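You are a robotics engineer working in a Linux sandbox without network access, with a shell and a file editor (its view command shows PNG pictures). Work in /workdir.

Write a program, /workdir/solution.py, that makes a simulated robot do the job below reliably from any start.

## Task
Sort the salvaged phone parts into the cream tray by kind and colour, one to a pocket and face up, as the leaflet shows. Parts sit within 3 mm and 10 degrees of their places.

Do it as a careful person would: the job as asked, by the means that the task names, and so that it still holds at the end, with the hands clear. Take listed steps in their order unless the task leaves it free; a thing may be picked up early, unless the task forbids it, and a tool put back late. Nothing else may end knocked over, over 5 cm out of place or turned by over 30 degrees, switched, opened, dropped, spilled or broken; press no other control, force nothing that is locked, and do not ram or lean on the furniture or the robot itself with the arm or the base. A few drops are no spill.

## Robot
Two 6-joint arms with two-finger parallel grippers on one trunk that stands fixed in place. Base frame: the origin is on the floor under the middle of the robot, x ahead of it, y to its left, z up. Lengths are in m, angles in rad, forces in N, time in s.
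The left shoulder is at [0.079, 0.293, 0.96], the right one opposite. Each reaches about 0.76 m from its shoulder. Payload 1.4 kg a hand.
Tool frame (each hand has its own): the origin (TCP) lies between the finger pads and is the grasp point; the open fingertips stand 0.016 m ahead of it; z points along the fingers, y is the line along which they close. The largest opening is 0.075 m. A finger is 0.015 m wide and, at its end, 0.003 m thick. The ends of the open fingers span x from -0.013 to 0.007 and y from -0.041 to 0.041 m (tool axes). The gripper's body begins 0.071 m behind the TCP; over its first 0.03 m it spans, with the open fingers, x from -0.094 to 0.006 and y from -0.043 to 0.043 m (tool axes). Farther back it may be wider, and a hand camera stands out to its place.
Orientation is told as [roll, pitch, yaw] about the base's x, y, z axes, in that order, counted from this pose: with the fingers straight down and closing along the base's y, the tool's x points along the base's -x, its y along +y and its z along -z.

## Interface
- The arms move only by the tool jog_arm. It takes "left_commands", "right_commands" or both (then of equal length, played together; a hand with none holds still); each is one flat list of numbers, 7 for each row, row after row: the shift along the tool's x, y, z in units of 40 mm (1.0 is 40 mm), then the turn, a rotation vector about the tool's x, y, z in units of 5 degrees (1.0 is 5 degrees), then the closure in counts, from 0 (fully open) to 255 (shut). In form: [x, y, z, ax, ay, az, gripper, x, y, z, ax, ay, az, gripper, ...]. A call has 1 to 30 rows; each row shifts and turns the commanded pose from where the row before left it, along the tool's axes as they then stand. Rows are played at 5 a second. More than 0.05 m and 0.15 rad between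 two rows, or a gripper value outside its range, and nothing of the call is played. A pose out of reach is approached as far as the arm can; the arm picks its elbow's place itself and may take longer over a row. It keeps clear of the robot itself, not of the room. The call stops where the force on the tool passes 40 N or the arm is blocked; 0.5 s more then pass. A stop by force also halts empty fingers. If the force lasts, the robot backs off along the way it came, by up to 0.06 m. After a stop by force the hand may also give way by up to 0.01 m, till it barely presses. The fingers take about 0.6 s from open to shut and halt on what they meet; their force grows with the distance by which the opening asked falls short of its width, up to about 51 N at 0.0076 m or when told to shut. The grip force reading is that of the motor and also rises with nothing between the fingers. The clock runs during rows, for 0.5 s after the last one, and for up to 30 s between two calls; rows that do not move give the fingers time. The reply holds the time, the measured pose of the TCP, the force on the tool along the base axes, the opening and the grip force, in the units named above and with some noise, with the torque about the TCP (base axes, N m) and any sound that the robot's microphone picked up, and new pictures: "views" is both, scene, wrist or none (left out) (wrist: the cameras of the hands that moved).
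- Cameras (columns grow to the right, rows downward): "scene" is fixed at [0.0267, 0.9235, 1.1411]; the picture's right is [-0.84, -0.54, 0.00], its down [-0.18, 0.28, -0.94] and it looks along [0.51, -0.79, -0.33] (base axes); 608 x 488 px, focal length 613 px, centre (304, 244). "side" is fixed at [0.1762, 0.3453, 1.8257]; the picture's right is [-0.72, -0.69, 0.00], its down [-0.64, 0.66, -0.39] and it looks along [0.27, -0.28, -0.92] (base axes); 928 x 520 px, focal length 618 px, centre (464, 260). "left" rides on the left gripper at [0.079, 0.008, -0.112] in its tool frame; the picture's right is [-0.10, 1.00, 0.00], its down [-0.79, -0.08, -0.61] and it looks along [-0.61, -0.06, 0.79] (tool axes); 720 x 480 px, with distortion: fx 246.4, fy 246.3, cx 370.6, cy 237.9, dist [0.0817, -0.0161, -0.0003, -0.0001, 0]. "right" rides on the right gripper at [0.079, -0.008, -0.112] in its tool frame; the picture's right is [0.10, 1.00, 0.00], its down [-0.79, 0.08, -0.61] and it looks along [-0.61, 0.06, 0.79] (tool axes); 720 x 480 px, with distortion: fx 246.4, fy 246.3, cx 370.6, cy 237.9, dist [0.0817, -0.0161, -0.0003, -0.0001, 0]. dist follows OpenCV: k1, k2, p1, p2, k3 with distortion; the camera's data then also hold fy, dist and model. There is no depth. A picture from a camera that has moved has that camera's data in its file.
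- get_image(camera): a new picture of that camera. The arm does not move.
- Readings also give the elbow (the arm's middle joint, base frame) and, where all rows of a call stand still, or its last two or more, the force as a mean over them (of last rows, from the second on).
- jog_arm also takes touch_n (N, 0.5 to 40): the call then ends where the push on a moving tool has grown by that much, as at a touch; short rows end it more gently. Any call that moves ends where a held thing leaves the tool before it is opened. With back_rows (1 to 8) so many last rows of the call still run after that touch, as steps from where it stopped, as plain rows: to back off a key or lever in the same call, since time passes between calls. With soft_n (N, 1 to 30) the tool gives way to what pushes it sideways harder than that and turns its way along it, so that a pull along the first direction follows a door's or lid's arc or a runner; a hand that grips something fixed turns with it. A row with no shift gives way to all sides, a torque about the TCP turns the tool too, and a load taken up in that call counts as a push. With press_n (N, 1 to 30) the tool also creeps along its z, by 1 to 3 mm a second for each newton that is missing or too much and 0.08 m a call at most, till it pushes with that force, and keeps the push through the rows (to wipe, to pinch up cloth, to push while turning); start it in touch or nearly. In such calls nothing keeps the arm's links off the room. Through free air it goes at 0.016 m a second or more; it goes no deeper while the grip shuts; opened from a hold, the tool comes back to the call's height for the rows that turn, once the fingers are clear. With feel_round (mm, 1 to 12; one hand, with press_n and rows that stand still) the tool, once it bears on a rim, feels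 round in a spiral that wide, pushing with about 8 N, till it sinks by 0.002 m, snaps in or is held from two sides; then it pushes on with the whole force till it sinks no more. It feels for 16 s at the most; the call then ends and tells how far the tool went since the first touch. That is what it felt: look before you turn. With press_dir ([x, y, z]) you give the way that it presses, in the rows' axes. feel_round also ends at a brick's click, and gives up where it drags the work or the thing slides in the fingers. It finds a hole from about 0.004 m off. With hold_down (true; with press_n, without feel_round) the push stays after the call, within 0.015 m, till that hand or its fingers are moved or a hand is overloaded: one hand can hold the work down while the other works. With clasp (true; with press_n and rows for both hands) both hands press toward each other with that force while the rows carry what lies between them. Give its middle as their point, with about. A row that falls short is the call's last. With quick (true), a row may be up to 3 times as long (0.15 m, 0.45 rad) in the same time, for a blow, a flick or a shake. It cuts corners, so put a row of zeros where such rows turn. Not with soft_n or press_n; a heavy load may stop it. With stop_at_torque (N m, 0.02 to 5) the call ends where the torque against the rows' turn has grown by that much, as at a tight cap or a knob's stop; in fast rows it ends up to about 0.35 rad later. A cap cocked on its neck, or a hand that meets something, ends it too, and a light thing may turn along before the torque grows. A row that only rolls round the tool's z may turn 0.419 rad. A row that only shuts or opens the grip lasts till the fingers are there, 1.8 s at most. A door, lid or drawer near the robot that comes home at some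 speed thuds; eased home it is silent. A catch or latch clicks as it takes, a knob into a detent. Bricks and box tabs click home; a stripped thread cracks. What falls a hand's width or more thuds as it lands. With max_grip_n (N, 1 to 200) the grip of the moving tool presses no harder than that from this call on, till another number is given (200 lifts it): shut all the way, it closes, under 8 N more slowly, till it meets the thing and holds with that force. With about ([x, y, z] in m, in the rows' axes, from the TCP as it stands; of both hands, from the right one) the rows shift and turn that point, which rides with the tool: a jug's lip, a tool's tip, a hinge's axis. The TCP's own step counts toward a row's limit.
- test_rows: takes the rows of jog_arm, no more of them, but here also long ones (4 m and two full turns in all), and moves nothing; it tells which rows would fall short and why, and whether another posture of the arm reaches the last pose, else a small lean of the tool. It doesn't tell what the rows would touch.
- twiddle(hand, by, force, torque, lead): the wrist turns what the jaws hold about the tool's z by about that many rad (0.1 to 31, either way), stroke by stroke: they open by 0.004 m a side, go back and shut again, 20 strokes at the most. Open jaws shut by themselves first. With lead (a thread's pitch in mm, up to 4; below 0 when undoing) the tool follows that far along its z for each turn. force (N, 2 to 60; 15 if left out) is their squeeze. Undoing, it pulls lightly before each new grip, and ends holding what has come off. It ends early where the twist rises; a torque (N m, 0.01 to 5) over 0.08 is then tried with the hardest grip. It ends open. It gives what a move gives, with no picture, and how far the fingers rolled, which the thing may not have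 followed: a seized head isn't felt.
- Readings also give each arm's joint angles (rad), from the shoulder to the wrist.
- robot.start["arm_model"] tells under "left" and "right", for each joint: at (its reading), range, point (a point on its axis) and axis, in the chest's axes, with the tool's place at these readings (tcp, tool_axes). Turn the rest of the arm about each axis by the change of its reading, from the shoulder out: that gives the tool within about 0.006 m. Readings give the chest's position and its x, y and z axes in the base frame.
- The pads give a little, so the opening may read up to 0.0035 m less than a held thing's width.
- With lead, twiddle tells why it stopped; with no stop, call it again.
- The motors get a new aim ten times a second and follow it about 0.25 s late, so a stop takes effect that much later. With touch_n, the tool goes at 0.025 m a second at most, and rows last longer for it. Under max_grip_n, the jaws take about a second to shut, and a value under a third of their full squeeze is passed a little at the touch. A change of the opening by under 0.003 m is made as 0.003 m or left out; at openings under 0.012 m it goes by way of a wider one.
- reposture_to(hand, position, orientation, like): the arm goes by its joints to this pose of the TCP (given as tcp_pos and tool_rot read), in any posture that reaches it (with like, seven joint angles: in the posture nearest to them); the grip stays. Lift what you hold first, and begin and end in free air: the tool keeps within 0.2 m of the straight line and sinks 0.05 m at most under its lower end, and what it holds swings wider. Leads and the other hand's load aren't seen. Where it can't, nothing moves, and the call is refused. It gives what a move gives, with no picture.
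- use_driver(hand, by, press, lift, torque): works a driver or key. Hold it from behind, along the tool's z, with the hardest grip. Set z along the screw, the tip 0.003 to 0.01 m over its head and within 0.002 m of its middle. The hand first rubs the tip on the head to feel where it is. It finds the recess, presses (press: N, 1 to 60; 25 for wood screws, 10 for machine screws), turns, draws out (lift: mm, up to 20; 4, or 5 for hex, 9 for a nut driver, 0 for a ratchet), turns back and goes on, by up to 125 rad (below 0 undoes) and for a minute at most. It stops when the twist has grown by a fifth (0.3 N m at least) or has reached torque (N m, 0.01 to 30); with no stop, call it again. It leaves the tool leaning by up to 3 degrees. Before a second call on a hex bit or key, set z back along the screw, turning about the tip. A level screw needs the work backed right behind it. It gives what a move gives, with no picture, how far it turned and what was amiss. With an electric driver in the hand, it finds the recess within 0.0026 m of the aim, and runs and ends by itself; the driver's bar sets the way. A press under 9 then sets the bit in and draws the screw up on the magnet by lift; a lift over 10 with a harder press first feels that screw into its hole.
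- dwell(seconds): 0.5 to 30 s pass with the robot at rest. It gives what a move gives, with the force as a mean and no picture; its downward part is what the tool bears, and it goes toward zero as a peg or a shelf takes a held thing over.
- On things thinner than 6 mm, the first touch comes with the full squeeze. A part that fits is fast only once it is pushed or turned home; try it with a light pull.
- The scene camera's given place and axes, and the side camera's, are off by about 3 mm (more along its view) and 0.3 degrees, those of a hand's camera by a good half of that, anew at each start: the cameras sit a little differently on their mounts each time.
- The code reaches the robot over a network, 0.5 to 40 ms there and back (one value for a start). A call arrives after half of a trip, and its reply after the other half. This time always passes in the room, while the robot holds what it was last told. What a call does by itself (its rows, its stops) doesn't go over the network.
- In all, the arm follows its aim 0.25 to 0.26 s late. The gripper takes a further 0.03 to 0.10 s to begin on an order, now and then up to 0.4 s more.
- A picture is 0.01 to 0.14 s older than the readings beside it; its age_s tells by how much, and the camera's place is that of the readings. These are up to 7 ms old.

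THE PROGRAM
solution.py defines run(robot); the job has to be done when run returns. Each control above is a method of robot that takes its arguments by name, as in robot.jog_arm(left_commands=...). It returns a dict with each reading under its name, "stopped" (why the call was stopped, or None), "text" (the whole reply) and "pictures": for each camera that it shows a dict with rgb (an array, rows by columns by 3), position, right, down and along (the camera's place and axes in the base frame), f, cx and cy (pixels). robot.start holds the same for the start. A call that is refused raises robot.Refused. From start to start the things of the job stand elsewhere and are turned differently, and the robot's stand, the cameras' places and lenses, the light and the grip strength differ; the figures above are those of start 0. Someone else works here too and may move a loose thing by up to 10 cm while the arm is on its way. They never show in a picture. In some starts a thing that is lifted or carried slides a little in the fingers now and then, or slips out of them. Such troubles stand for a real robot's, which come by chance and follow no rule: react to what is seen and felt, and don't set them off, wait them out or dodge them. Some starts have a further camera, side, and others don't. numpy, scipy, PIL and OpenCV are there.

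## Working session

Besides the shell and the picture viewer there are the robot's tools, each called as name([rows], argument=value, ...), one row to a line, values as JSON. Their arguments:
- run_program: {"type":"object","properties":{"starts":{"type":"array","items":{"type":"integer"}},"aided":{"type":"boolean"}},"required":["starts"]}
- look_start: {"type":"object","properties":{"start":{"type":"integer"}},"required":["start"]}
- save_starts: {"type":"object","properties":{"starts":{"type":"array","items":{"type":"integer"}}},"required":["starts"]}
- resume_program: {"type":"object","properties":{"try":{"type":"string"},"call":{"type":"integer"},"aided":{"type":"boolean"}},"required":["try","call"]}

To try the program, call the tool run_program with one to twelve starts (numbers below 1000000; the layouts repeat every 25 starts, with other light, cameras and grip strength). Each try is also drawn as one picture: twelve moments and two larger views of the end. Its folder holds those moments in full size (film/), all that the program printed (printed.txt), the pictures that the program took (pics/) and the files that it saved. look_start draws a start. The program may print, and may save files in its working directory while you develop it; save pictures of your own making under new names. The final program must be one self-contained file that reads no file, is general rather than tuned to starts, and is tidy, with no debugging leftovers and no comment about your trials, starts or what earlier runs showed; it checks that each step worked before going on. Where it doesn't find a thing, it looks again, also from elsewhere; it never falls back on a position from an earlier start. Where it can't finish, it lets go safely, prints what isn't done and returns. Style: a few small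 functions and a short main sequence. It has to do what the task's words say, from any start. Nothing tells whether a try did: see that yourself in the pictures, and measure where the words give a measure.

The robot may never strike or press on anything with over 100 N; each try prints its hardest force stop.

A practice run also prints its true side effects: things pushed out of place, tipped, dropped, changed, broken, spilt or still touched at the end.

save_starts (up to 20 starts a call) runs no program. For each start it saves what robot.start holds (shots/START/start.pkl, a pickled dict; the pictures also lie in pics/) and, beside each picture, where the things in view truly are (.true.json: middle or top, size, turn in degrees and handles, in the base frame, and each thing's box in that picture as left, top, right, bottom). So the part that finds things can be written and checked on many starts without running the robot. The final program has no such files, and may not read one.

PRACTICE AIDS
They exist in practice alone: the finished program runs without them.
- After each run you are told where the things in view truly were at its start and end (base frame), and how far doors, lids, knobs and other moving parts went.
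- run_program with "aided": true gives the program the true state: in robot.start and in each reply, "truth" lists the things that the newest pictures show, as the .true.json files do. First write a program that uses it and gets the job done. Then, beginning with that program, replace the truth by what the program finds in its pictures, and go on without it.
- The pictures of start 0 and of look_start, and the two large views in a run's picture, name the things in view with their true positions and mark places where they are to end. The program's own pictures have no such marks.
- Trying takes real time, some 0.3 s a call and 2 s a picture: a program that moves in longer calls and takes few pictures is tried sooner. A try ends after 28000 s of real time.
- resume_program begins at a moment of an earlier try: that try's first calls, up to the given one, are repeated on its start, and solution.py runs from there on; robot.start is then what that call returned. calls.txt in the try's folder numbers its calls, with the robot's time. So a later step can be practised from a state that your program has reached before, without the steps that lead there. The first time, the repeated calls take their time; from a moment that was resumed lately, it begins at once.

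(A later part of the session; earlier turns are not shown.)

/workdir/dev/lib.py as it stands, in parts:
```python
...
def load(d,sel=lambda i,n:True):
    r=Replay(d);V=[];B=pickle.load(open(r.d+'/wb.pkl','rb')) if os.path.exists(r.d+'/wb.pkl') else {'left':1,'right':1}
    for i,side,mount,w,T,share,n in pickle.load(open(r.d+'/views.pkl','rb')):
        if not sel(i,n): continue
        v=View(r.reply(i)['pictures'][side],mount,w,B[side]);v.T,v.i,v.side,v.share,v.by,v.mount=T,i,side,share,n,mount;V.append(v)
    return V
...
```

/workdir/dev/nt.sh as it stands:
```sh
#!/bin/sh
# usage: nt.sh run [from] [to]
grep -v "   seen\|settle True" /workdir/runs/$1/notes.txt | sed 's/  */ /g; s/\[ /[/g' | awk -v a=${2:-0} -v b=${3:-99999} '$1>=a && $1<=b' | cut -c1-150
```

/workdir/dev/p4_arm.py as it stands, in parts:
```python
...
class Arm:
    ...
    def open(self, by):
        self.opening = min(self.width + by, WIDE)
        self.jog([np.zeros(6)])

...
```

```bash
cd /workdir/dev; ./nt.sh 035_start91 | grep -B6 -A2 "FAILED" | head -70; echo; ./nt.sh 035_start96 | grep -B6 -A2 "FAILED" | head -60
```

```text
64 LIES blue board [-2.5 3.6 1.4 44.8 -3.8 -3.4] False
64 PLAN blue board [-157.5 -6.4 -5.6 38.2 32.2 -1573.9] 0.59 ('left', 22, 0, 0) to [86.9 100.3 0. ] s 4.3
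67 locate board blue share 0.32 moved [6.5 4.4 -1.4 9.8] z -7.0 tilt 0.3 | loc 0.89 [-2.6 4.7 -1.1] view 66
67 locate board blue share 0.81 moved [14.1 4.8 -1.2 8.9] z -6.7 tilt 0.4 | loc 0.89 [-2.6 4.7 -1.1] view 66
69 locate board blue share 0.82 moved [-0.1 -0.1 0.2 -1.3] z -6.8 tilt 0.3 | loc 0.89 [-0.5 -0.9 -0.9] view 68
75 shut 0.3 tip [-144.1 3.2 8.2]
75 FAILED the fingers missed it
76 shut 0.3 tip [-144.1 3.2 8.2]
77 EXAMINE [-144.1 3.2 0. ]
--
177 in hand [-0.2 0. 0.2 -5.3 -1.6 9.2] 0.8 wide [-0.4 0.5 -3.7] 0.81 view 176
181 obs 0.71 [0.4 0.4 0.3]
181 locate board green share 0.74 moved [-2. -1.6 0.6 -5.4] z -6.4 tilt 1.0 | loc 0.71 [0.4 0.4 0.3] view 180
181 LIES green board [-3.3 0.3 0.6 0.1 17. -11.4] False
181 PLAN green board [-158.3 -9.7 -6.4 6.7 16.1 774. ] 0.59 ('left', 27, 0, 0) to [86.9 0. 0. ] s 2.9
186 go failed False [-31.9 11.4 1.7 51.8 291.9 -554.2]
186 FAILED the hand did not get there
186 EXAMINE [-158.3 -9.7 -6.4]
190 go failed False [-21.7 2.3 2.9 39.5 279.5 -529.7]
--
242 mats {'left': array([-31.5, 316.4, -48. ]), 'right': array([-5., -335., 0.])}
245 SURVEY right
263 refind False share 0.31 3.0 s view 262
267 mats {'left': array([-31.5, 316.4, -48. ]), 'right': array([-6.7, -335.8, -10.6])}
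267 PLAN green board [-158.1 -9.9 -6.8 2.9 1.3 772.3] 0.74 ('left', 27, 0, 0) to [86.9 0. 0. ] s 2.8
273 go failed False [-23.1 -7.9 -14.5 3.5 75.9 -36.1]
273 FAILED the hand did not get there
273 EXAMINE [-158.1 -9.9 -6.8]
277 go failed False [-6.4 1.2 -9. 7.3 24.1 -6. ]
--
501 PLAN red holder [-157.1 -10.1 -6.7 -1.2 17.4 -777.9] 0.76 ('right', 8, 0, 0) to [-6.4 -124. 3.9] s 3.4
503 locate holder red share 0.94 moved [0.5 -0. -0.6 5.1] z -7.4 tilt 0.6 | loc 0.78 [0.5 -0.5 -3.6] view 502
505 locate holder red share 0.89 moved [-0.2 0.1 -0.4 -7.9] z -7.4 tilt 0.6 | loc 0.84 [1.6 -1. -2.6] view 504
509 shut 35.2 tip [-161.9 -5.1 -6.7]
510 STOPPED stopped in row 6 (right hand): the held thing left the tool; the commanded pose is now the measured one
510 go failed False [-0.2 -1.3 0.5 -2.8 2.3 0.5]
510 FAILED it slipped
511 shut 0.0 tip [-161.3 -6.9 30.5]
512 EXAMINE [-161.3 -6.9 0. ]
--
522 PLAN red holder [-157.3 -10.4 -7.2 -13. -0.7 -784.8] 0.83 ('left', 27, 0, 0) to [-6.4 -124. 3.9] s 1.7
524 locate holder red share 0.91 moved [0.1 -0.2 0. 3.6] z -7.2 tilt 0.5 | loc 0.94 [0.2 0.9 -0.8] view 523
527 locate holder red share 0.87 moved [-0. -0.1 -0.1 1.1] z -7.1 tilt 0.3 | loc 0.85 [0.1 -0. -0.8] view 526
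531 shut 35.2 tip [-158.1 -11.4 -8.3]
532 STOPPED stopped in row 6 (left hand): the held thing left the tool; the commanded pose is now the measured one
532 go failed False [1.9 -2.3 2.9 -6.1 -5.3 -2.2]
532 FAILED it slipped
533 shut 11.3 tip [-156.8 -13.1 32.5]
539 EXAMINE [-153.3 59.1 -7. ]
--
587 obs 0.62 [-0.2 0.2 -2.9]
587 locate holder yellow share 0.92 moved [-0.5 -0.2 0.1 -16.6] z -6.9 tilt 1.0 | loc 0.62 [-0.2 0.2 -2.9] view 586
587 LIES yellow holder [-0.3 1.3 0.1 15. -9.9 -0.5] False
587 PLAN yellow holder [-155.3 -8.7 -6.9 18.9 12.8 -2356.6] 0.74 ('left', 16, 0, 0) to [-41.8 -65. 3.9] s 1.1
590 locate holder None share 0.38 moved [2.6 -1.1 -0.4 -8.9] z -7.3 tilt 0.8 | loc 0.73 [0.9 1. 0.2] view 589
590 locate holder None share 0.27 moved [-11.2 12.2 -0.3 -29. ] z -7.1 tilt 0.2 | loc 0.73 [0.9 1. 0.2] view 589
590 FAILED it is not there
590 EXAMINE [-155.3 -8.7 -6.9]
596 there yellow holder [-155. -8.8 -7. 3. 15. -2356.9] 0.74 False
--
598 PLAN yellow holder [-155. -8.8 -7. 3. 15. -2356.9] 0.74 ('left', 32, 0, 0) to [-41.8 -65. 3.9] s 3.5
601 locate holder None share 0.57 moved [1. 0.3 0.7 -8.4] z -6.4 tilt 0.8 | loc 0.71 [1.7 0.2 1.2] view 600
603 locate holder yellow share 0.8 moved [-0.5 0.1 0.7 3.9] z -6.3 tilt 1.4 | loc 0.68 [1.4 0.6 0.8] view 602
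607 shut 35.1 tip [-156.2 -8.5 -7.7]
609 STOPPED stopped in row 23 (left hand): the held thing left the tool; the commanded pose is now the measured one
609 go failed False [-43. 45.2 4.6 197.4 236.6 -707.9]
609 FAILED it did not get there
610 shut 0.0 tip [-85.6 -19.8 34.4]
611 EXAMINE [-85.6 -19.8 0. ]
--

240 RELEASE black board [-0.1 -0.3 8.7 5.5 -37.4 1.1] tip z 5.8
243 obs 0.51 [0. -0.1 -2.1]
243 locate board black share 0.71 moved [2.3 0.3 -0.6 -54.4] z -0.6 tilt 0.3 | loc 0.51 [0. -0.1 -2.1] view 242
243 LIES black board [2.2 0. -0.6 -0.1 6.1 -53.2] NOT SEATED
243 PLAN black board [89.1 -100.3 -0.6 -0.1 6.1 -53.2] 0.57 ('right', 27, 0, 0) to [86.9 -100.3 0. ] s 33.8
248 locate board black share 0.79 moved [-0.6 0.3 0.1 2.1] z -0.5 tilt 0.1 | loc 0.55 [0.8 -1.1 0.7] view 247
248 FAILED it is in its pocket after all
248 PLAN black board [-94.2 354.5 2.9 2.9 1.9 -213.8] 0.57 ('left', 32, 0, 0) to [47.8 -100.3 0. ] s 1.7
252 locate board black share 0.69 moved [1.3 -0.1 0.6 -0.7] z 3.5 tilt 0.3 | loc 0.49 [2.2 -1.6 2.1] view 251
--
289 PLAN red holder [-11. -65.1 2.8 7.5 201. 53.4] 0.55 ('right', 22, 0, 0) to [-7.3 -65.2 0. ] s 2.8
291 locate holder red share 0.74 moved [0.6 0. -0.7 -3.1] z 2.1 tilt 11.4 | loc 0.7 [-0.2 -0.5 -0.9] view 290
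293 locate holder red share 0.72 moved [0. 0.1 -0.2 -9.2] z 1.9 tilt 11.5 | loc 0.73 [1.1 -0.1 1.5] view 292
296 shut 35.1 tip [-12.5 -65.5 2.8]
297 STOPPED stopped in row 5 (right hand): the held thing left the tool; the commanded pose is now the measured one
297 go failed False [-0.3 0.1 1.1 -0.2 1.4 -0.7]
297 FAILED it slipped
298 shut 13.4 tip [-13. -65.3 30.5]
303 EXAMINE [-156.4 -48. -7. ]
--
427 PLAN yellow holder [-28. -372. 3.2 3.1 2.9 2982.8] 0.65 ('right', 16, 2, 2) to [-155. -10. -1570.8] s 6.1
431 locate holder yellow share 0.85 moved [-0.4 -0.6 -1.6 13.9] z 1.7 tilt 0.6 | loc None view 430
433 locate holder yellow share 0.8 moved [0. 0.3 -0.5 8.7] z 2.5 tilt 0.5 | loc None view 432
436 shut 35.3 tip [-29.6 -372.2 3.2]
438 STOPPED stopped in row 20 (right hand): the held thing left the tool; the commanded pose is now the measured one
438 go failed False [0.7 -1.2 -1.2 -5.5 1.5 -5.7]
438 FAILED it did not get there
439 shut 9.5 tip [-154.5 -14.3 28.4]
444 EXAMINE [-160.1 -45.3 -7. ]
--
450 there module [-155.1 -147.6 -6.7 2.4 -1. 764.8] 0.7 False
453 RECESS yellow holder True [-4.8 -68.4 72.8] view 452
453 PLAN yellow holder [-158.6 -10.8 -6.8 -0.7 13. -1580.3] 0.74 ('left', 16, 0, 0) to [-42.5 -65.2 0. ] s 1.2
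457 locate holder yellow share 0.87 moved [0. 0.2 -0.1 1.3] z -6.9 tilt 0.6 | loc 0.67 [-0.2 0.9 -1. ] view 456
460 locate holder yellow share 0.86 moved [-0.1 -0.2 -0.2 0.8] z -7.2 tilt 0.5 | loc 0.71 [-0.6 0.4 -1. ] view 459
468 shut 0.0 tip [-157.8 -11.1 -5.3]
468 FAILED the fingers missed it
469 shut 0.0 tip [-157.7 -11.1 -5.3]
470 EXAMINE [-157.7 -11.1 0. ]
--
477 there yellow holder [-154.1 -11.5 -7.2 -16.8 15.2 -1584.7] 0.67 False
479 RECESS yellow holder True [-3. -73.1 68.1] view 478
479 PLAN yellow holder [-154.1 -11.5 -7.2 -16.8 15.2 -1584.7] 0.67 ('left', 32, 0, 0) to [-42.5 -65.2 0. ] s 2.7
481 locate holder yellow share 0.9 moved [-0.1 0.6 0.7 -7.8] z -6.5 tilt 1.0 | loc 0.72 [-0.8 0.3 0. ] view 480
484 locate holder yellow share 0.83 moved [-0. -0.8 -0.1 -1.2] z -7.1 tilt 0.9 | loc 0.8 [-0.3 -0. -0.9] view 483
489 shut 0.0 tip [-152.1 -14.9 -5.6]
489 FAILED the fingers missed it
490 shut 0.0 tip [-151.9 -14.7 -5.6]
491 EXAMINE [-151.9 -14.7 0. ]
```

```bash
cd /workdir/dev; cat q20.py; python q20.py 035_start91 178 192 | cut -c1-260; python q20.py 035_start91 266 278 | cut -c1-260; ./nt.sh 035_start91 50 90; ./nt.sh 035_start91 181 300
```

```text
import pickle,sys,numpy as np
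np.set_printoptions(precision=1,suppress=True,linewidth=200)
start,log=pickle.load(open('../runs/'+sys.argv[1]+'/log.pkl','rb'))
for i in range(int(sys.argv[2]),int(sys.argv[3])):
    n,k,o=log[i]
    s='left' if 'left_commands' in k or k.get('camera')=='left' else 'right'
    if n=='get_image': print(i,n);continue
    print(i,s,len(k[s+'_commands'])//7,np.array(o[s+'_tcp_pos'])*1e3,np.array(o[s+'_tool_rot'])*57.3,'F',o[s+'_wrist_force'],'w',o[s+'_grip_width'],o[s+'_finger_force'],o['t'],o['stopped'])
178 left 1 [317.4  34.  744.7] [   2.3  -20.  -138.5] F [-2.1, 2.1, 1.4] w 0.0502 0.1 345.5 None
179 left 5 [318.7  34.5 778.1] [   2.4  -19.9 -138.6] F [-0.9, -0.3, -2.1] w 0.0502 0.0 347.0 None
180 get_image
181 left 30 [287.2  49.7 777.2] [ 10.6 -15.5   5.8] F [0.1, -0.1, 1.5] w 0.0542 0.0 354.1 None
182 left 3 [287.1  49.7 777.1] [ 10.6 -15.5   5.8] F [0.7, 0.6, 0.8] w 0.0542 0.1 354.8 None
183 left 2 [286.8  43.8 778.2] [  9.7 -15.6   6.4] F [-2.4, 4.4, 1.4] w 0.0542 0.1 355.8 None
184 left 2 [287.   43.5 777.8] [  9.6 -15.7   6.3] F [1.1, -1.3, 1.1] w 0.0542 0.2 356.5 None
185 left 2 [286.6  43.9 777.7] [  9.6 -15.7   6.3] F [0.9, -0.7, 1.2] w 0.0542 0.1 357.3 None
186 left 16 [300.6  37.8 779.1] [ -1.3  13.9 -35. ] F [-4.3, 3.6, 0.8] w 0.075 0.0 361.1 None
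187 left 2 [305.   39.  779.1] [ -1.6  13.4 -34. ] F [0.3, 0.1, -1.9] w 0.075 0.0 362.0 None
188 left 2 [306.3  37.7 779.7] [ -1.5  13.1 -33.5] F [-0.3, 0.3, -1.1] w 0.075 0.0 363.0 None
189 left 2 [307.3  37.7 780.1] [ -1.5  13.  -33.5] F [-0.6, 0.9, -0.7] w 0.075 0.1 363.9 None
190 left 9 [309.5  40.8 782.9] [ 6.4 10.8  7.4] F [3.9, -3.7, -1.1] w 0.075 0.1 366.3 None
191 left 2 [309.5  40.8 782.8] [ 6.4 10.8  7.5] F [0.9, -0.1, -1.3] w 0.075 0.1 367.3 None
266 get_image
267 right 22 [ 321.9 -456.   875.2] [-2.3 -2.4 -6.5] F [6.5, -3.0, -0.6] w 0.075 0.1 510.1 None
268 left 30 [320.5  67.  771.8] [  7.1 -20.7  32.3] F [-0.8, 0.6, 0.3] w 0.054 0.1 516.7 None
269 left 5 [291.7  19.8 762.4] [  0.9 -24.6  38.6] F [0.1, -0.5, 0.8] w 0.054 0.1 518.2 None
270 left 2 [289.1  25.5 760.1] [  1.5 -24.7  38.8] F [1.0, -3.0, -2.4] w 0.054 0.1 519.2 None
271 left 2 [291.5  25.6 762.6] [  1.1 -25.   39.3] F [1.1, -3.3, -2.6] w 0.054 0.2 520.1 None
272 left 2 [292.9  26.9 763.2] [  1.2 -25.   39.2] F [0.8, -2.8, -2.3] w 0.054 0.0 521.1 None
273 left 3 [284.4  27.6 765. ] [  2.8 -24.1  37.7] F [1.5, 0.8, -2.0] w 0.054 0.0 522.1 None
274 left 2 [284.8  27.2 765.4] [  2.7 -24.1  37.8] F [1.0, -0.2, -2.4] w 0.054 0.0 523.0 None
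275 left 2 [286.2  25.5 768.4] [  2.  -24.2  38.2] F [0.2, -0.3, -2.3] w 0.054 0.0 524.0 None
276 left 2 [286.1  27.4 768.4] [  2.5 -24.2  38.1] F [-0.5, -0.2, -1.8] w 0.054 0.0 524.9 None
277 left 2 [284.8  26.9 769.4] [  2.8 -24.   37.9] F [-0.1, 1.9, -1.3] w 0.054 0.2 525.7 None
51 mats {'left': array([-31.5, 316.4, -48. ]), 'right': array([-5., -335., 0.])}
51 PLAN blue board [54.7 -380.6 2.7 8.6 14.5 2930.4] 0.47 ('right', 16, 2, 2) to [-155. -10. -1570.8] s 13.1
53 locate board blue share 0.57 moved [2.2 -0.8 -0.4 7.3] z 2.3 tilt 0.4 | loc None view 52
55 locate board blue share 0.57 moved [-1. -0.1 -0.8 5.6] z 2.2 tilt 0.3 | loc None view 54
57 shut 43.2 tip [57.4 -380.5 -0.2]
60 refind False share 0.15 7.6 s view 59
60 obs 0.15 [1.7 4.5 0.3]
60 in hand [0.6 0.1 0.8 -11.9 9.3 11.8] 0.79 wide [0.3 1.3 5.4] 0.8 view 59
64 refind False share 0.17 8.1 s view 63
64 obs 0.17 [3.3 4. 0.2]
64 locate board blue share 0.73 moved [-0.8 5.5 1.4 1.4] z -5.6 tilt 2.6 | loc 0.17 [3.3 4. 0.2] view 63
64 LIES blue board [-2.5 3.6 1.4 44.8 -3.8 -3.4] False
64 PLAN blue board [-157.5 -6.4 -5.6 38.2 32.2 -1573.9] 0.59 ('left', 22, 0, 0) to [86.9 100.3 0. ] s 4.3
67 locate board blue share 0.32 moved [6.5 4.4 -1.4 9.8] z -7.0 tilt 0.3 | loc 0.89 [-2.6 4.7 -1.1] view 66
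67 locate board blue share 0.81 moved [14.1 4.8 -1.2 8.9] z -6.7 tilt 0.4 | loc 0.89 [-2.6 4.7 -1.1] view 66
69 locate board blue share 0.82 moved [-0.1 -0.1 0.2 -1.3] z -6.8 tilt 0.3 | loc 0.89 [-0.5 -0.9 -0.9] view 68
75 shut 0.3 tip [-144.1 3.2 8.2]
75 FAILED the fingers missed it
76 shut 0.3 tip [-144.1 3.2 8.2]
77 EXAMINE [-144.1 3.2 0. ]
84 there blue board [-143.4 -2. -7.1 3.3 0.1 -1568.8] 0.59 False
84 PLAN blue board [-143.4 -2. -7.1 3.3 0.1 -1568.8] 0.59 ('left', 0, 1, 1) to [-155. -45. -785.4] s 4.0
86 locate board blue share 0.76 moved [0. 0.1 0.1 1.3] z -7.1 tilt 0.4 | loc 0.98 [0.2 0.5 -1.8] view 85
89 locate board blue share 0.76 moved [0.1 -0.1 -0.3 2. ] z -7.3 tilt 0.5 | loc 0.89 [0.5 0.8 -1.9] view 88
181 obs 0.71 [0.4 0.4 0.3]
181 locate board green share 0.74 moved [-2. -1.6 0.6 -5.4] z -6.4 tilt 1.0 | loc 0.71 [0.4 0.4 0.3] view 180
181 LIES green board [-3.3 0.3 0.6 0.1 17. -11.4] False
181 PLAN green board [-158.3 -9.7 -6.4 6.7 16.1 774. ] 0.59 ('left', 27, 0, 0) to [86.9 0. 0. ] s 2.9
186 go failed False [-31.9 11.4 1.7 51.8 291.9 -554.2]
186 FAILED the hand did not get there
186 EXAMINE [-158.3 -9.7 -6.4]
190 go failed False [-21.7 2.3 2.9 39.5 279.5 -529.7]
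194 go failed False [-17.5 0.4 4.7 27.7 269.4 -517.7]
198 go failed False [-12.7 -1.6 10.8 11.1 242. -502.5]
198 SURVEY left
202 go failed False [27.8 5.9 12.4 23.2 256. -501.7]
206 go failed False [14.6 -51. -14. 30.3 236.1 -489.7]
210 go failed False [-58.6 -69.3 -27.3 -66.1 354.8 -473.8]
214 go failed False [-190.8 -228.5 -21.5 -185.7 770.3 -433.4]
218 go failed False [-58.1 -228.4 -20.4 -51.4 232.6 -480.2]
222 go failed False [-63.8 -155. 23.4 -6.1 360.5 -466.2]
226 go failed False [-42.1 -101.1 64.9 -6.7 351.6 -447.3]
230 go failed False [26.6 -115.8 53.5 -10.4 335.9 -464. ]
234 go failed False [10.7 -162.7 11.6 -21.9 334.3 -448.5]
238 go failed False [-0.7 -211.4 -13. -20.9 308.5 -445.9]
242 go failed False [-24.1 -257.6 -62. -11.7 338.4 -446.2]
242 mats {'left': array([-31.5, 316.4, -48. ]), 'right': array([-5., -335., 0.])}
245 SURVEY right
263 refind False share 0.31 3.0 s view 262
267 mats {'left': array([-31.5, 316.4, -48. ]), 'right': array([-6.7, -335.8, -10.6])}
267 PLAN green board [-158.1 -9.9 -6.8 2.9 1.3 772.3] 0.74 ('left', 27, 0, 0) to [86.9 0. 0. ] s 2.8
273 go failed False [-23.1 -7.9 -14.5 3.5 75.9 -36.1]
273 FAILED the hand did not get there
273 EXAMINE [-158.1 -9.9 -6.8]
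277 go failed False [-6.4 1.2 -9. 7.3 24.1 -6. ]
283 there green board [-158. -9.5 -7. -1.2 0.1 772.6] 0.54 False
283 PLAN green board [-158. -9.5 -7. -1.2 0.1 772.6] 0.54 ('left', 27, 0, 0) to [86.9 0. 0. ] s 2.6
288 locate board green share 0.84 moved [-0.1 -0.6 0. 0.3] z -6.9 tilt 0.2 | loc 0.91 [0.8 0.5 -1.2] view 287
294 locate board green share 0.82 moved [-0.2 -0.1 0.2 6.8] z -6.8 tilt 0.3 | loc 0.87 [0.8 1.1 -1.5] view 293
```

```bash
cd /workdir/dev; cat > q29.py <<'E'
import pickle,sys,numpy as np
start,log=pickle.load(open('../runs/'+sys.argv[1]+'/log.pkl','rb'))
for i in map(int,sys.argv[2:]):
    n,k,o=log[i];print(i,o['text'].replace('\n',' | ')[:900]);print()
E
python q29.py 035_start91 179 181 182 183 268 269 270 271; python - <<'E'
import pickle,glob,re,collections
C=collections.Counter();ex={}
for d in sorted(glob.glob('/workdir/runs/03[0-9]_*/log.pkl')):
    start,log=pickle.load(open(d,'rb'))
    for i,(n,k,o) in enumerate(log):
        if n=='jog_arm':
            for l in o['text'].split('\n'):
                if not re.match(r'(left|right)_|t:|chest',l):
                    key=re.sub(r'-?[\d.]+','#',l)[:140];C[key]+=1;ex.setdefault(key,[]).append(d.split('/')[3][:3]+d.split('/')[3][9:]+':'+str(i))
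for k,c in C.most_common(): print(c,k,ex[k][:6])
E
```

```text
179 t: 347.0 | left_tcp_pos: [0.3187, 0.0345, 0.7781] | left_tool_rot: [0.042, -0.347, -2.418] | left_wrist_force: [-0.9, -0.3, -2.1] | left_moment: [-0.04, -0.04, 0.0] | left_grip_width: 0.0502 | left_finger_force: 0.0 | left_joint angles: [0.756, 0.586, 0.0, 1.894, 0.649, 1.22, -1.653] | left_elbow: [0.1808, 0.1861, 1.18] | right_tcp_pos: [0.3198, -0.4664, 0.8773] | right_tool_rot: [-0.051, -0.035, -0.119] | right_wrist_force: [1.7, -0.9, 0.2] | right_moment: [-0.03, 0.03, -0.04] | right_grip_width: 0.0504 | right_finger_force: 0.0 | right_joint angles: [-0.499, 0.314, 0.0, 1.871, 0.904, 1.606, -0.38] | right_elbow: [0.149, -0.3491, 1.2111] | left joints allow a turn about the tool's z of: [0.349, -3.84] | chest position: [-0.0, -0.0001, 0.9597] | chest axes: [[1.0, 0.0, 0.0], [0.0, 1.0, 0.0], [0.0, 0.0, 1.0]]

181 t: 354.1 | left_tcp_pos: [0.2872, 0.0497, 0.7772] | left_tool_rot: [0.185, -0.271, 0.101] | left_wrist_force: [0.1, -0.1, 1.5] | left_moment: [-0.05, 0.01, -0.04] | left_grip_width: 0.0542 | left_finger_force: 0.0 | left_joint angles: [0.887, 0.59, 0.0, 1.902, 0.658, 1.897, 1.014] | left_elbow: [0.1659, 0.171, 1.1789] | left hand out of reach, approached as far as the arm can: row 27 (row 27: the arm would meet the robot's body; short by 0.004 m and 0.105 rad) | right_tcp_pos: [0.3197, -0.4664, 0.8774] | right_tool_rot: [-0.051, -0.035, -0.119] | right_wrist_force: [1.1, -0.3, -0.7] | right_moment: [-0.02, -0.01, -0.05] | right_grip_width: 0.0504 | right_finger_force: 0.0 | right_joint angles: [-0.499, 0.314, 0.0, 1.873, 0.904, 1.606, -0.38] | right_elbow: [0.149, -0.3491, 1.2111] | left joints allow a turn about the tool's z of: [3.142, -1.047] | chest position: [-0.0, -0.0001, 0.9597] 

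182 t: 354.8 | left_tcp_pos: [0.2871, 0.0497, 0.7771] | left_tool_rot: [0.185, -0.271, 0.101] | left_wrist_force: [0.7, 0.6, 0.8] | left_moment: [-0.03, -0.01, -0.03] | left_grip_width: 0.0542 | left_finger_force: 0.1 | left_joint angles: [0.887, 0.59, 0.0, 1.902, 0.658, 1.897, 1.014] | left_elbow: [0.1659, 0.171, 1.1789] | left hand out of reach, approached as far as the arm can: row 1 (row 1: the arm would meet the robot's body; short by 0.005 m and 0.105 rad) | right_tcp_pos: [0.3197, -0.4664, 0.8774] | right_tool_rot: [-0.051, -0.035, -0.119] | right_wrist_force: [1.4, -0.7, -0.4] | right_moment: [-0.02, -0.04, -0.01] | right_grip_width: 0.0504 | right_finger_force: 0.0 | right_joint angles: [-0.499, 0.314, 0.0, 1.873, 0.904, 1.606, -0.38] | right_elbow: [0.149, -0.3491, 1.2111] | left joints allow a turn about the tool's z of: [3.142, -1.047] | chest position: [-0.0, -0.0001, 0.9597] | 

183 t: 355.8 | left_tcp_pos: [0.2868, 0.0438, 0.7782] | left_tool_rot: [0.169, -0.272, 0.112] | left_wrist_force: [-2.4, 4.4, 1.4] | left_moment: [0.01, -0.01, -0.03] | left_grip_width: 0.0542 | left_finger_force: 0.1 | left_joint angles: [0.894, 0.592, 0.0, 1.892, 0.658, 1.89, 1.03] | left_elbow: [0.165, 0.1689, 1.1789] | right_tcp_pos: [0.3196, -0.4664, 0.8774] | right_tool_rot: [-0.051, -0.035, -0.119] | right_wrist_force: [2.5, -0.9, -1.0] | right_moment: [-0.06, 0.0, 0.0] | right_grip_width: 0.0504 | right_finger_force: 0.0 | right_joint angles: [-0.499, 0.314, 0.0, 1.873, 0.904, 1.606, -0.38] | right_elbow: [0.149, -0.3491, 1.2111] | left joints allow a turn about the tool's z of: [3.316, -0.873] | chest position: [-0.0, -0.0001, 0.9597] | chest axes: [[1.0, 0.0, 0.0], [0.0, 1.0, 0.0], [0.0, 0.0, 1.0]]

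268 t: 516.7 | left_tcp_pos: [0.3205, 0.067, 0.7718] | left_tool_rot: [0.124, -0.361, 0.564] | left_wrist_force: [-0.8, 0.6, 0.3] | left_moment: [0.0, 0.1, -0.05] | left_grip_width: 0.054 | left_finger_force: 0.1 | left_joint angles: [0.791, 0.62, 0.0, 1.873, 0.696, 1.948, 1.388] | left_elbow: [0.1821, 0.1769, 1.175] | right_tcp_pos: [0.3208, -0.4557, 0.8749] | right_tool_rot: [-0.04, -0.04, -0.116] | right_wrist_force: [3.9, -1.1, -0.5] | right_moment: [0.01, -0.05, 0.07] | right_grip_width: 0.075 | right_finger_force: 0.0 | right_joint angles: [-0.475, 0.302, 0.0, 1.899, 0.89, 1.593, -0.36] | right_elbow: [0.148, -0.345, 1.2119] | left joints allow a turn about the tool's z of: [3.665, -0.524] | chest position: [-0.0, -0.0001, 0.9597] | chest axes: [[1.0, 0.0, 0.0], [0.0, 1.0, 0.0], [0.0, 0.0, 1.0]]

269 t: 518.2 | left_tcp_pos: [0.2917, 0.0198, 0.7624] | left_tool_rot: [0.016, -0.429, 0.674] | left_wrist_force: [0.1, -0.5, 0.8] | left_moment: [-0.02, 0.07, -0.05] | left_grip_width: 0.054 | left_finger_force: 0.1 | left_joint angles: [0.96, 0.648, 0.0, 1.874, 0.667, 1.998, 1.648] | left_elbow: [0.163, 0.1531, 1.171] | right_tcp_pos: [0.3207, -0.4557, 0.8749] | right_tool_rot: [-0.04, -0.04, -0.116] | right_wrist_force: [3.2, -0.9, 0.2] | right_moment: [0.02, -0.02, 0.03] | right_grip_width: 0.075 | right_finger_force: 0.1 | right_joint angles: [-0.475, 0.302, 0.0, 1.899, 0.89, 1.593, -0.36] | right_elbow: [0.147, -0.3449, 1.212] | left joints allow a turn about the tool's z of: [0.0, -0.349] | chest position: [-0.0, -0.0001, 0.9597] | chest axes: [[1.0, 0.0, 0.0], [0.0, 1.0, 0.0], [0.0, 0.0, 1.0]]

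270 t: 519.2 | left_tcp_pos: [0.2891, 0.0255, 0.7601] | left_tool_rot: [0.026, -0.431, 0.677] | left_wrist_force: [1.0, -3.0, -2.4] | left_moment: [0.03, 0.07, 0.01] | left_grip_width: 0.054 | left_finger_force: 0.1 | left_joint angles: [0.956, 0.644, 0.0, 1.894, 0.661, 1.998, 1.653] | left_elbow: [0.1629, 0.154, 1.1711] | right_tcp_pos: [0.3206, -0.4557, 0.8749] | right_tool_rot: [-0.04, -0.04, -0.116] | right_wrist_force: [3.8, -1.1, 0.1] | right_moment: [0.01, -0.04, 0.04] | right_grip_width: 0.075 | right_finger_force: 0.0 | right_joint angles: [-0.475, 0.302, 0.0, 1.899, 0.89, 1.593, -0.36] | right_elbow: [0.147, -0.3449, 1.212] | left joints allow a turn about the tool's z of: [0.0, -0.349] | chest position: [-0.0, -0.0001, 0.9597] | chest axes: [[1.0, 0.0, 0.0], [0.0, 1.0, 0.0], [0.0, 0.0, 1.0]]

271 t: 520.1 | left_tcp_pos: [0.2915, 0.0256, 0.7626] | left_tool_rot: [0.02, -0.436, 0.686] | left_wrist_force: [1.1, -3.3, -2.6] | left_moment: [-0.03, 0.07, 0.0] | left_grip_width: 0.054 | left_finger_force: 0.2 | left_joint angles: [0.955, 0.637, 0.0, 1.894, 0.663, 2.005, 1.655] | left_elbow: [0.1622, 0.1548, 1.1722] | right_tcp_pos: [0.3206, -0.4557, 0.8749] | right_tool_rot: [-0.04, -0.04, -0.116] | right_wrist_force: [3.1, -1.2, -0.5] | right_moment: [0.03, -0.01, 0.04] | right_grip_width: 0.075 | right_finger_force: 0.1 | right_joint angles: [-0.475, 0.302, 0.0, 1.899, 0.89, 1.593, -0.36] | right_elbow: [0.147, -0.3449, 1.212] | left joints allow a turn about the tool's z of: [0.175, -0.349] | chest position: [-0.0, -0.0001, 0.9597] | chest axes: [[1.0, 0.0, 0.0], [0.0, 1.0, 0.0], [0.0, 0.0, 1.0]]

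10093 left joints allow a turn about the tool's z of: [#, #] ['03076:1', '03076:3', '03076:5', '03076:7', '03076:9', '03076:11']
7382 right joints allow a turn about the tool's z of: [#, #] ['03076:0', '03076:28', '03076:29', '03076:31', '03076:33', '03076:35']
490 stops so far: #, the hardest at # N ['03594:247', '03594:248', '03594:249', '03594:250', '03594:252', '03594:254']
10 stopped in row # (right hand): the held thing left the tool; the commanded pose is now the measured one ['03079:292', '03095:316', '03178:433', '03183:337', '03488:58', '03491:477']
8 stopped in row # (left hand): the held thing left the tool; the commanded pose is now the measured one ['03085:685', '03183:75', '03383:343', '03591:531', '03591:608', '03598:904']
8 left hand out of reach, approached as far as the arm can: row # (row #: the arm would meet the robot's body; short by # m and # rad) ['03282:135', '03282:137', '03591:181', '03591:182', '03591:184', '03591:185']
3 left hand out of reach, approached as far as the arm can: row # (row #: joint # at its end (# is at the shoulder); short by # m and # rad) ['03591:206', '03591:210', '03591:214']
2 the left wrist leant on something, up to # N ['03282:112', '03282:134']
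1 right hand out of reach, approached as far as the arm can: row # (row #: the arm is stretched; short by # m and # rad) ['03085:763']
1 left hand out of reach, approached as far as the arm can: row # (row #: the arm is stretched; short by # m and # rad) ['03591:242']
1 stopped in row # (left hand): the force on the tool passed its limit at # N (the readings are from after the stop); the commanded pose is no ['03594:247']
```

```bash
cd /workdir/dev; python q20.py 035_start94 208 250 | cut -c1-170; grep -n "" ../runs/035_start94/notes.txt | sed 's/  */ /g' | awk -F: '{print $2 $3}' | awk '$1>=195 && $1<=250' | cut -c1-170
```

```text
208 right 2 [255.3 321.6 759.5] [ -2.6 -44.6  91.3] F [2.6, 8.6, 0.8] w 0.0432 15.2 455.9 None
209 right 2 [255.5 321.1 759.7] [ -2.9 -44.9  91.8] F [-1.8, -4.4, 1.8] w 0.0432 15.3 456.8 None
210 right 2 [255.5 321.4 760.2] [ -2.8 -45.   91.4] F [2.9, 9.8, 0.5] w 0.0432 14.6 457.8 None
211 right 2 [255.1 321.3 759.9] [ -2.9 -45.   91.7] F [0.8, 3.8, 0.4] w 0.0432 14.6 458.7 None
212 right 2 [255.1 321.5 759.9] [ -3.  -45.   91.7] F [2.1, 6.7, 0.0] w 0.0432 15.1 459.6 None
213 right 2 [254.4 321.4 760. ] [ -2.9 -45.   91.8] F [1.1, 3.2, -0.4] w 0.0432 15.4 460.6 None
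214 right 2 [254.4 321.2 758.7] [ -2.4 -45.   91.2] F [-3.7, -10.1, 2.7] w 0.0432 15.7 461.5 None
215 right 2 [255.7 321.  760.2] [ -2.8 -45.   91.6] F [1.9, 6.2, -1.4] w 0.0432 15.1 462.4 None
216 right 2 [256.  320.5 759.1] [ -2.6 -44.9  90.9] F [-2.4, -6.1, 3.1] w 0.0432 14.7 463.3 None
217 right 2 [256.7 319.2 760. ] [ -3.1 -44.5  91.6] F [-3.2, -6.1, 0.6] w 0.0432 15.4 464.2 None
218 right 2 [256.4 320.  759. ] [ -3.  -44.5  91.5] F [-4.2, -8.7, 2.3] w 0.0432 15.2 465.2 None
219 right 2 [256.2 320.2 758.9] [ -3.  -44.4  91.5] F [-3.3, -9.2, 2.3] w 0.0432 15.0 466.1 None
220 right 2 [255.7 320.3 759.2] [ -3.  -44.4  91.5] F [-1.3, -5.1, 3.1] w 0.0432 14.8 467.0 None
221 right 2 [255.4 320.5 759.1] [ -2.7 -44.3  91.5] F [-3.6, -8.9, 2.6] w 0.0432 14.3 467.9 None
222 right 2 [255.7 320.4 759.1] [ -2.8 -44.3  91.5] F [-2.6, -7.0, 2.4] w 0.0432 15.2 468.9 None
223 right 2 [255.9 320.5 758.9] [ -2.6 -44.2  91.1] F [-1.8, -6.0, 3.0] w 0.0432 14.6 469.8 None
224 right 2 [256.1 320.3 759. ] [ -2.6 -44.1  91.2] F [-2.3, -5.6, 4.2] w 0.0432 15.5 470.7 None
225 right 2 [256.1 320.1 758.6] [ -2.6 -44.1  91.1] F [-2.1, -6.4, 3.0] w 0.0432 14.5 471.6 None
226 right 2 [255.9 320.2 758.1] [ -2.8 -43.9  91.6] F [-5.0, -14.4, 5.0] w 0.0432 14.7 472.8 None
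227 right 1 [256.6 320.6 758.5] [ -2.9 -44.   91.6] F [-4.2, -10.1, 3.8] w 0.0502 0.2 473.5 None
228 right 8 [256.4 318.9 804.3] [ -2.9 -43.3  91.6] F [2.7, 9.4, -2.3] w 0.0502 0.1 475.6 None
229 get_image
230 right 30 [ 402.2 -407.4  872.4] [-2.9 -9.6 10.1] F [5.7, -0.9, -0.1] w 0.0502 0.0 482.7 None
231 right 5 [ 326.9 -454.3  878. ] [-2.3 -4.9 -0.6] F [4.1, -0.2, -0.7] w 0.0502 0.1 484.2 None
232 left 14 [283.3 308.9 784.2] [-2.5 -2.8  1.7] F [2.1, 0.8, -0.2] w 0.0749 0.0 487.6 None
233 get_image
234 left 7 [283.5 313.4 783.6] [-3.  -1.3 41.5] F [0.7, -0.3, -1.2] w 0.0749 0.0 489.6 None
235 get_image
236 left 12 [281.1 305.  782.5] [  0.   -2.9 -38.4] F [2.5, 0.9, -2.2] w 0.0749 0.1 492.7 None
237 get_image
238 left 21 [281.7 297.8 775.4] [-2.8 -5.9 91.8] F [-0.3, 0.0, -0.6] w 0.0538 0.1 509.8 None
239 get_image
240 left 4 [275.8 300.1 744.6] [ 0.  -6.2 91.9] F [0.5, -1.3, 0.9] w 0.0538 0.1 513.6 None
241 left 2 [279.8 299.3 748.4] [-1.  -6.  91.9] F [1.5, 0.2, -2.6] w 0.0538 0.1 514.6 None
242 get_image
243 left 3 [275.7 299.2 738.6] [ 0.2 -6.  91.7] F [-1.2, -0.2, 3.0] w 0.0538 0.0 518.2 None
244 left 2 [281.  299.8 743.8] [-1.2 -6.  92.1] F [1.0, -1.0, -2.6] w 0.0538 0.1 519.1 None
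245 left 2 [277.9 300.  739.4] [-0.4 -6.  91.8] F [-1.0, 0.5, 1.3] w 0.0538 0.1 520.0 None
246 left 2 [281.  300.1 742.4] [-1.2 -6.  91.9] F [2.2, -1.1, -1.9] w 0.0538 0.0 521.0 None
247 left 3 [278.7 299.9 738. ] [-1.9 -5.8 91.9] F [-0.6, -0.3, 0.3] w 0.0538 0.0 522.1 stopped in row 3 (left hand): the force on the tool passed its limit at 40 N (the r
248 left 1 [279.7 300.  738.4] [-2.1 -5.9 91.9] F [1.2, -0.2, 0.1] w 0.0435 8.3 523.6 None
249 left 5 [282.6 299.5 777.9] [-2.8 -5.9 92. ] F [0.9, 0.6, -3.2] w 0.0435 9.1 525.1 None
195 settle True 1 [ 0. -3.3 -0.8 -4.1 0.8 -3.8]
211 settle False 16 [ -0.1 1.8 4. 25.7 -19.4 -7.3]
227 settle False 16 [ 0.2 0.4 2.2 6.3 -19.5 -2.3]
230 obs None 
230 locate board black share 0.17 moved [-1.4 6.4 0.1 19.7] z -6.9 tilt 0.3 | loc None view 229
230 FAILED it is not where it was put
230 EXAMINE [-154.8 200.4 -7. ]
238 there module [-178.7 148.7 -6.9 -4.9 1.9 56.2] 0.92 False
238 there bezel [-71.7 276.6 2.8 -5.6 5.4 144.2] 0.81 False
238 there module [-153.9 99.5 -6.7 -1.6 -9.4 782.8] 0.8 False
238 there blue board [-151.8 193.8 -6.8 -5.9 0.8 1574.9] 0.66 False
238 PLAN blue board [-151.8 193.8 -6.8 -5.9 0.8 1574.9] 0.66 ('left', 8, 0, 0) to [ 47.9 102.6 3.1] s 2.1
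240 refind False share 0.25 5.8 s view 239
240 locate board blue share 0.87 moved [-1.5 1.7 0.1 -0.3] z -6.7 tilt 0.5 | loc 0.25 [-2.9 0.1 -1.4] view 239
242 settle True 2 [ 0. -0.4 0.4 1.6 23.6 0.2]
243 refind False share 0.2 7.5 s view 242
243 locate board blue share 0.87 moved [ 0.2 -0. 0.4 -3. ] z -6.6 tilt 0.5 | loc 0.2 [-2.3 -0.3 -2.3] view 242
247 settle True 4 [ 1.1 0. 0.9 1.8 19.9 1.4]
248 STOPPED stopped in row 3 (left hand) the force on the tool passed its limit at 40 N (the readings are from after the stop); the commanded pose is now the mea
248 go failed False [-1.1 -0.5 1.4 -2.2 8.1 -0.6]
249 shut 43.5 tip [-153.2 186.2 -7.1]
```

```bash
cd /workdir/dev; python q20.py 035_start96 453 512 | cut -c1-150; grep -n "" ../runs/035_start96/notes.txt | sed 's/  */ /g' | awk -F: '{print $2 $3}' | awk '$1>=453 && $1<=520' | cut -c1-170
```

```text
453 left 3 [327.7  49.5 770.8] [ -0.2 -20.2   2.7] F [2.7, -2.3, -1.7] w 0.0542 0.0 910.8 None
454 left 18 [322.   48.4 766.9] [ -1.7 -15.8 -87.8] F [-1.5, 1.4, 1.4] w 0.0451 0.1 914.9 None
455 left 2 [321.4  46.5 769.3] [ -1.5 -16.3 -87.9] F [5.8, -4.0, -3.5] w 0.0451 0.1 915.9 None
456 get_image
457 left 5 [318.2  49.1 740.6] [ -3.1 -15.5 -87.8] F [-1.3, 0.9, 1.3] w 0.0451 0.1 917.7 None
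458 left 3 [321.1  47.8 743.9] [ -2.6 -15.9 -87.4] F [-0.7, -1.3, -2.3] w 0.0451 0.1 918.8 None
459 get_image
460 left 3 [321.9  48.  737. ] [ -2.8 -15.9 -87.5] F [-3.0, 3.2, 4.5] w 0.0449 0.1 920.2 None
461 left 3 [322.   48.7 738.7] [ -3.2 -16.  -87.2] F [-0.8, -1.4, -2.3] w 0.0451 0.1 921.3 None
462 left 2 [323.6  47.3 739.9] [ -2.9 -16.1 -87.9] F [2.3, -2.5, -2.4] w 0.0451 0.1 922.2 None
463 left 2 [323.1  47.4 739.3] [ -3.2 -16.  -86.8] F [-3.8, 2.8, 2.0] w 0.0451 0.1 923.2 None
464 left 3 [324.9  44.5 739.3] [ -1.2 -17.1 -87.7] F [3.1, -1.9, 1.6] w 0.0451 0.0 924.3 None
465 left 3 [324.2  44.6 738.6] [ -1.3 -17.1 -87.7] F [0.4, -0.5, 7.4] w 0.0449 0.1 925.5 None
466 left 2 [324.   44.3 738.5] [ -1.1 -16.9 -88. ] F [-1.2, 2.1, 8.2] w 0.0449 0.1 926.4 None
467 left 1 [320.7  42.4 738.2] [ -1.6 -17.2 -88.4] F [-0.4, 0.5, 6.3] w 0.0 15.6 929.7 None
468 left 1 [320.8  42.4 738.2] [ -1.6 -17.2 -88.4] F [-0.3, 0.9, 6.9] w 0.0 15.1 930.4 None
469 left 1 [322.1  42.  738.4] [ -1.4 -17.3 -88.4] F [-1.8, -0.1, 8.1] w 0.0059 0.1 931.4 None
470 left 6 [323.9  43.3 771.7] [ -1.6 -17.  -88.1] F [0.0, -1.1, -2.3] w 0.0061 0.1 933.1 None
471 left 20 [331.2  49.3 778.4] [-0.4  1.6  2.6] F [-2.1, -0.5, 1.7] w 0.0748 0.0 937.7 None
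472 get_image
473 left 10 [330.2  52.3 782.1] [ 0.   1.7 42.8] F [3.3, -2.2, -1.3] w 0.0748 0.1 940.4 None
474 get_image
475 left 16 [327.7  44.1 779.5] [ -0.7   1.2 -37.2] F [-2.9, 3.9, 1.0] w 0.0748 0.0 944.3 None
476 get_image
477 left 20 [326.4  45.6 772.9] [ -1.6 -25.6   2.3] F [2.2, -3.0, -1.1] w 0.0748 0.0 957.7 None
478 get_image
479 left 21 [327.7  46.9 777.7] [ -1.1 -32.7 -88.4] F [1.3, -1.5, -0.5] w 0.0449 0.0 963.9 None
480 get_image
481 left 5 [322.8  51.8 741.7] [ -2.9 -31.3 -88.1] F [-1.7, 0.3, 1.1] w 0.0449 0.0 965.7 None
482 left 3 [325.4  49.1 745.3] [ -2.4 -31.9 -88.1] F [0.2, -0.7, -2.3] w 0.0449 0.0 966.8 None
483 get_image
484 left 3 [325.8  48.7 737. ] [ -2.4 -32.1 -88.3] F [-1.6, 0.6, 2.8] w 0.0449 0.1 968.2 None
485 left 3 [323.9  50.2 738.6] [ -3.  -31.7 -87.8] F [-0.5, -0.7, -2.9] w 0.0449 0.1 969.3 None
486 left 2 [326.7  47.9 740.8] [ -2.2 -32.3 -88.5] F [0.3, -0.6, -1.1] w 0.0449 0.1 970.2 None
487 left 3 [328.8  47.  738.4] [ -2.2 -33.5 -88.2] F [-0.3, 0.6, 5.5] w 0.0449 0.0 971.4 None
488 left 1 [328.2  44.8 738.4] [ -2.7 -34.3 -87.8] F [0.4, 0.4, 4.5] w 0.0 37.3 974.5 None
489 left 1 [328.2  44.8 738.4] [ -2.6 -34.3 -87.8] F [-0.6, -0.2, 5.0] w 0.0 37.5 975.2 None
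490 left 1 [328.3  44.8 738.5] [ -2.6 -34.1 -87.8] F [-1.6, 1.5, 4.9] w 0.0061 0.1 976.2 None
491 left 6 [329.8  43.7 778.1] [ -2.2 -34.4 -88.1] F [-0.6, 0.1, -2.1] w 0.0061 0.1 977.9 None
492 left 27 [335.4  45.9 780.2] [-0.4  1.7  2.3] F [-2.2, 2.6, 0.0] w 0.075 0.1 983.9 None
493 get_image
494 left 10 [332.8  47.2 783.1] [ 0.   1.7 42.2] F [1.9, -2.0, -1.0] w 0.075 0.1 986.5 None
495 get_image
496 left 16 [333.1  40.4 780.2] [ -1.    1.3 -37.4] F [1.3, 0.5, -0.6] w 0.075 0.1 990.5 None
497 get_image
498 left 20 [328.   44.5 774.5] [ -1.8 -25.7   2.3] F [4.3, -5.6, -2.7] w 0.075 0.0 1004.2 None
499 get_image
500 left 22 [325.6  46.9 771. ] [ -1.4  -8.4 -88.2] F [-3.1, 1.1, 0.9] w 0.0449 0.0 1010.8 None
501 get_image
502 left 4 [329.2  45.9 746.5] [ -1.2  -8.5 -88.4] F [-0.5, -0.6, 1.5] w 0.0449 0.0 1012.5 None
503 get_image
504 left 2 [326.8  47.6 736.5] [ -1.9  -8.  -88.4] F [0.7, -0.3, 3.2] w 0.0449 0.1 1013.7 None
505 left 3 [327.4  46.6 738.6] [ -1.7  -8.1 -88.6] F [0.6, -0.5, -2.6] w 0.0449 0.0 1014.9 None
506 left 3 [327.5  45.6 736.4] [ -1.5  -8.5 -88.7] F [2.0, -1.7, 5.0] w 0.0449 0.1 1016.0 None
507 left 1 [326.   45.1 736.5] [ -1.7  -8.6 -88.7] F [0.5, -1.0, 5.1] w 0.0353 14.6 1017.5 None
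508 left 6 [326.3  45.9 773.6] [ -1.7  -8.6 -88.8] F [-0.2, 0.5, -2.2] w 0.0353 14.9 1019.2 None
509 left 26 [435.5  -4.5 772. ] [-0.7 -6.6  2.2] F [-5.3, 4.1, 1.0] w 0.0353 14.6 1025.0 None
510 get_image
511 left 3 [439.1  -7.6 756.3] [-1.2 -7.1  2.2] F [-0.7, -1.0, 1.5] w 0.0353 15.2 1026.4 None
453 RECESS yellow holder True [ -4.8 -68.4 72.8] view 452
453 PLAN yellow holder [ -158.6 -10.8 -6.8 -0.7 13. -1580.3] 0.74 ('left', 16, 0, 0) to [-42.5 -65.2 0. ] s 1.2
457 locate holder yellow share 0.87 moved [ 0. 0.2 -0.1 1.3] z -6.9 tilt 0.6 | loc 0.67 [-0.2 0.9 -1. ] view 456
459 settle True 2 [ 0.1 1.3 -3.2 13.8 16.8 3.3]
460 locate holder yellow share 0.86 moved [-0.1 -0.2 -0.2 0.8] z -7.2 tilt 0.5 | loc 0.71 [-0.6 0.4 -1. ] view 459
464 settle True 4 [ 1.5 0.7 -0.5 10.8 26.7 9.8]
468 shut 0.0 tip [-157.8 -11.1 -5.3]
468 FAILED the fingers missed it
469 shut 0.0 tip [-157.7 -11.1 -5.3]
470 EXAMINE [-157.7 -11.1 0. ]
477 there module [-147.8 87.8 -6.9 6.8 7.1 277.8] 0.86 False
477 there yellow holder [ -154.1 -11.5 -7.2 -16.8 15.2 -1584.7] 0.67 False
479 RECESS yellow holder True [ -3. -73.1 68.1] view 478
479 PLAN yellow holder [ -154.1 -11.5 -7.2 -16.8 15.2 -1584.7] 0.67 ('left', 32, 0, 0) to [-42.5 -65.2 0. ] s 2.7
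481 locate holder yellow share 0.9 moved [-0.1 0.6 0.7 -7.8] z -6.5 tilt 1.0 | loc 0.72 [-0.8 0.3 0. ] view 480
483 settle True 2 [-0.7 0.4 -2. 11.7 1.8 1. ]
484 locate holder yellow share 0.83 moved [-0. -0.8 -0.1 -1.2] z -7.1 tilt 0.9 | loc 0.8 [-0.3 -0. -0.9] view 483
487 settle True 3 [ 0.7 -0.4 0.2 7.8 -2.2 -2.6]
489 shut 0.0 tip [-152.1 -14.9 -5.6]
489 FAILED the fingers missed it
490 shut 0.0 tip [-151.9 -14.7 -5.6]
491 EXAMINE [-151.9 -14.7 0. ]
498 there module [-147.8 87.8 -6.9 6.8 7.1 277.8] 0.86 False
498 there yellow holder [ -151.3 -12.6 -7.2 -15.8 16.1 -1585. ] 0.69 False
500 RECESS yellow holder True [ -3. -73.1 68.2] view 499
500 PLAN yellow holder [ -151.3 -12.6 -7.2 -15.8 16.1 -1585. ] 0.69 ('left', 8, 0, 0) to [-42.5 -65.2 0. ] s 4.5
502 locate holder yellow share 0.84 moved [-0.2 0.3 0.6 -0.9] z -6.6 tilt 0.3 | loc 0.68 [-0.4 0.5 -0.5] view 501
503 settle True 1 [ 1.3 -0.6 0.2 1.6 -3.3 0.7]
504 locate holder yellow share 0.84 moved [-0.1 -0.3 -0.1 -2.7] z -7.1 tilt 0.8 | loc 0.69 [-0.2 0.3 -0. ] view 503
506 settle True 2 [-0.2 0.8 0.2 8.3 6.3 0. ]
508 shut 35.3 tip [-152.6 -7. -5.8]
511 obs 0.73 [-0. 0.4 -0.2]
511 in hand [ 0.8 -0.1 -0.3 -0.6 -35. 5. ] 0.72 wide [ 1.2 -1. -45.6] 0.72 view 510
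514 settle True 3 [-0.6 -0.1 -1.7 2.6 3. -8.1]
515 obs 0.73 [ 0.4 1.2 -1.6]
516 settle True 1 [-0. 0.6 0.7 9.2 2.7 33.6]
517 obs 0.73 [ 0.3 0.5 -0.3]
517 RELEASE yellow holder [ -0.1 0.1 6.6 9.2 -44.2 27.7] tip z 7.5
520 obs 0.73 [ 0.2 0.8 -1.2]
520 locate holder yellow share 0.81 moved [ 0. 0.2 0.4 -52.2] z 0.4 tilt 1.0 | loc 0.73 [ 0.2 0.8 -1.2] view 519
520 LIES yellow holder [ -0.1 0.3 0.4 -2.5 -17.6 -24.3] seated
```

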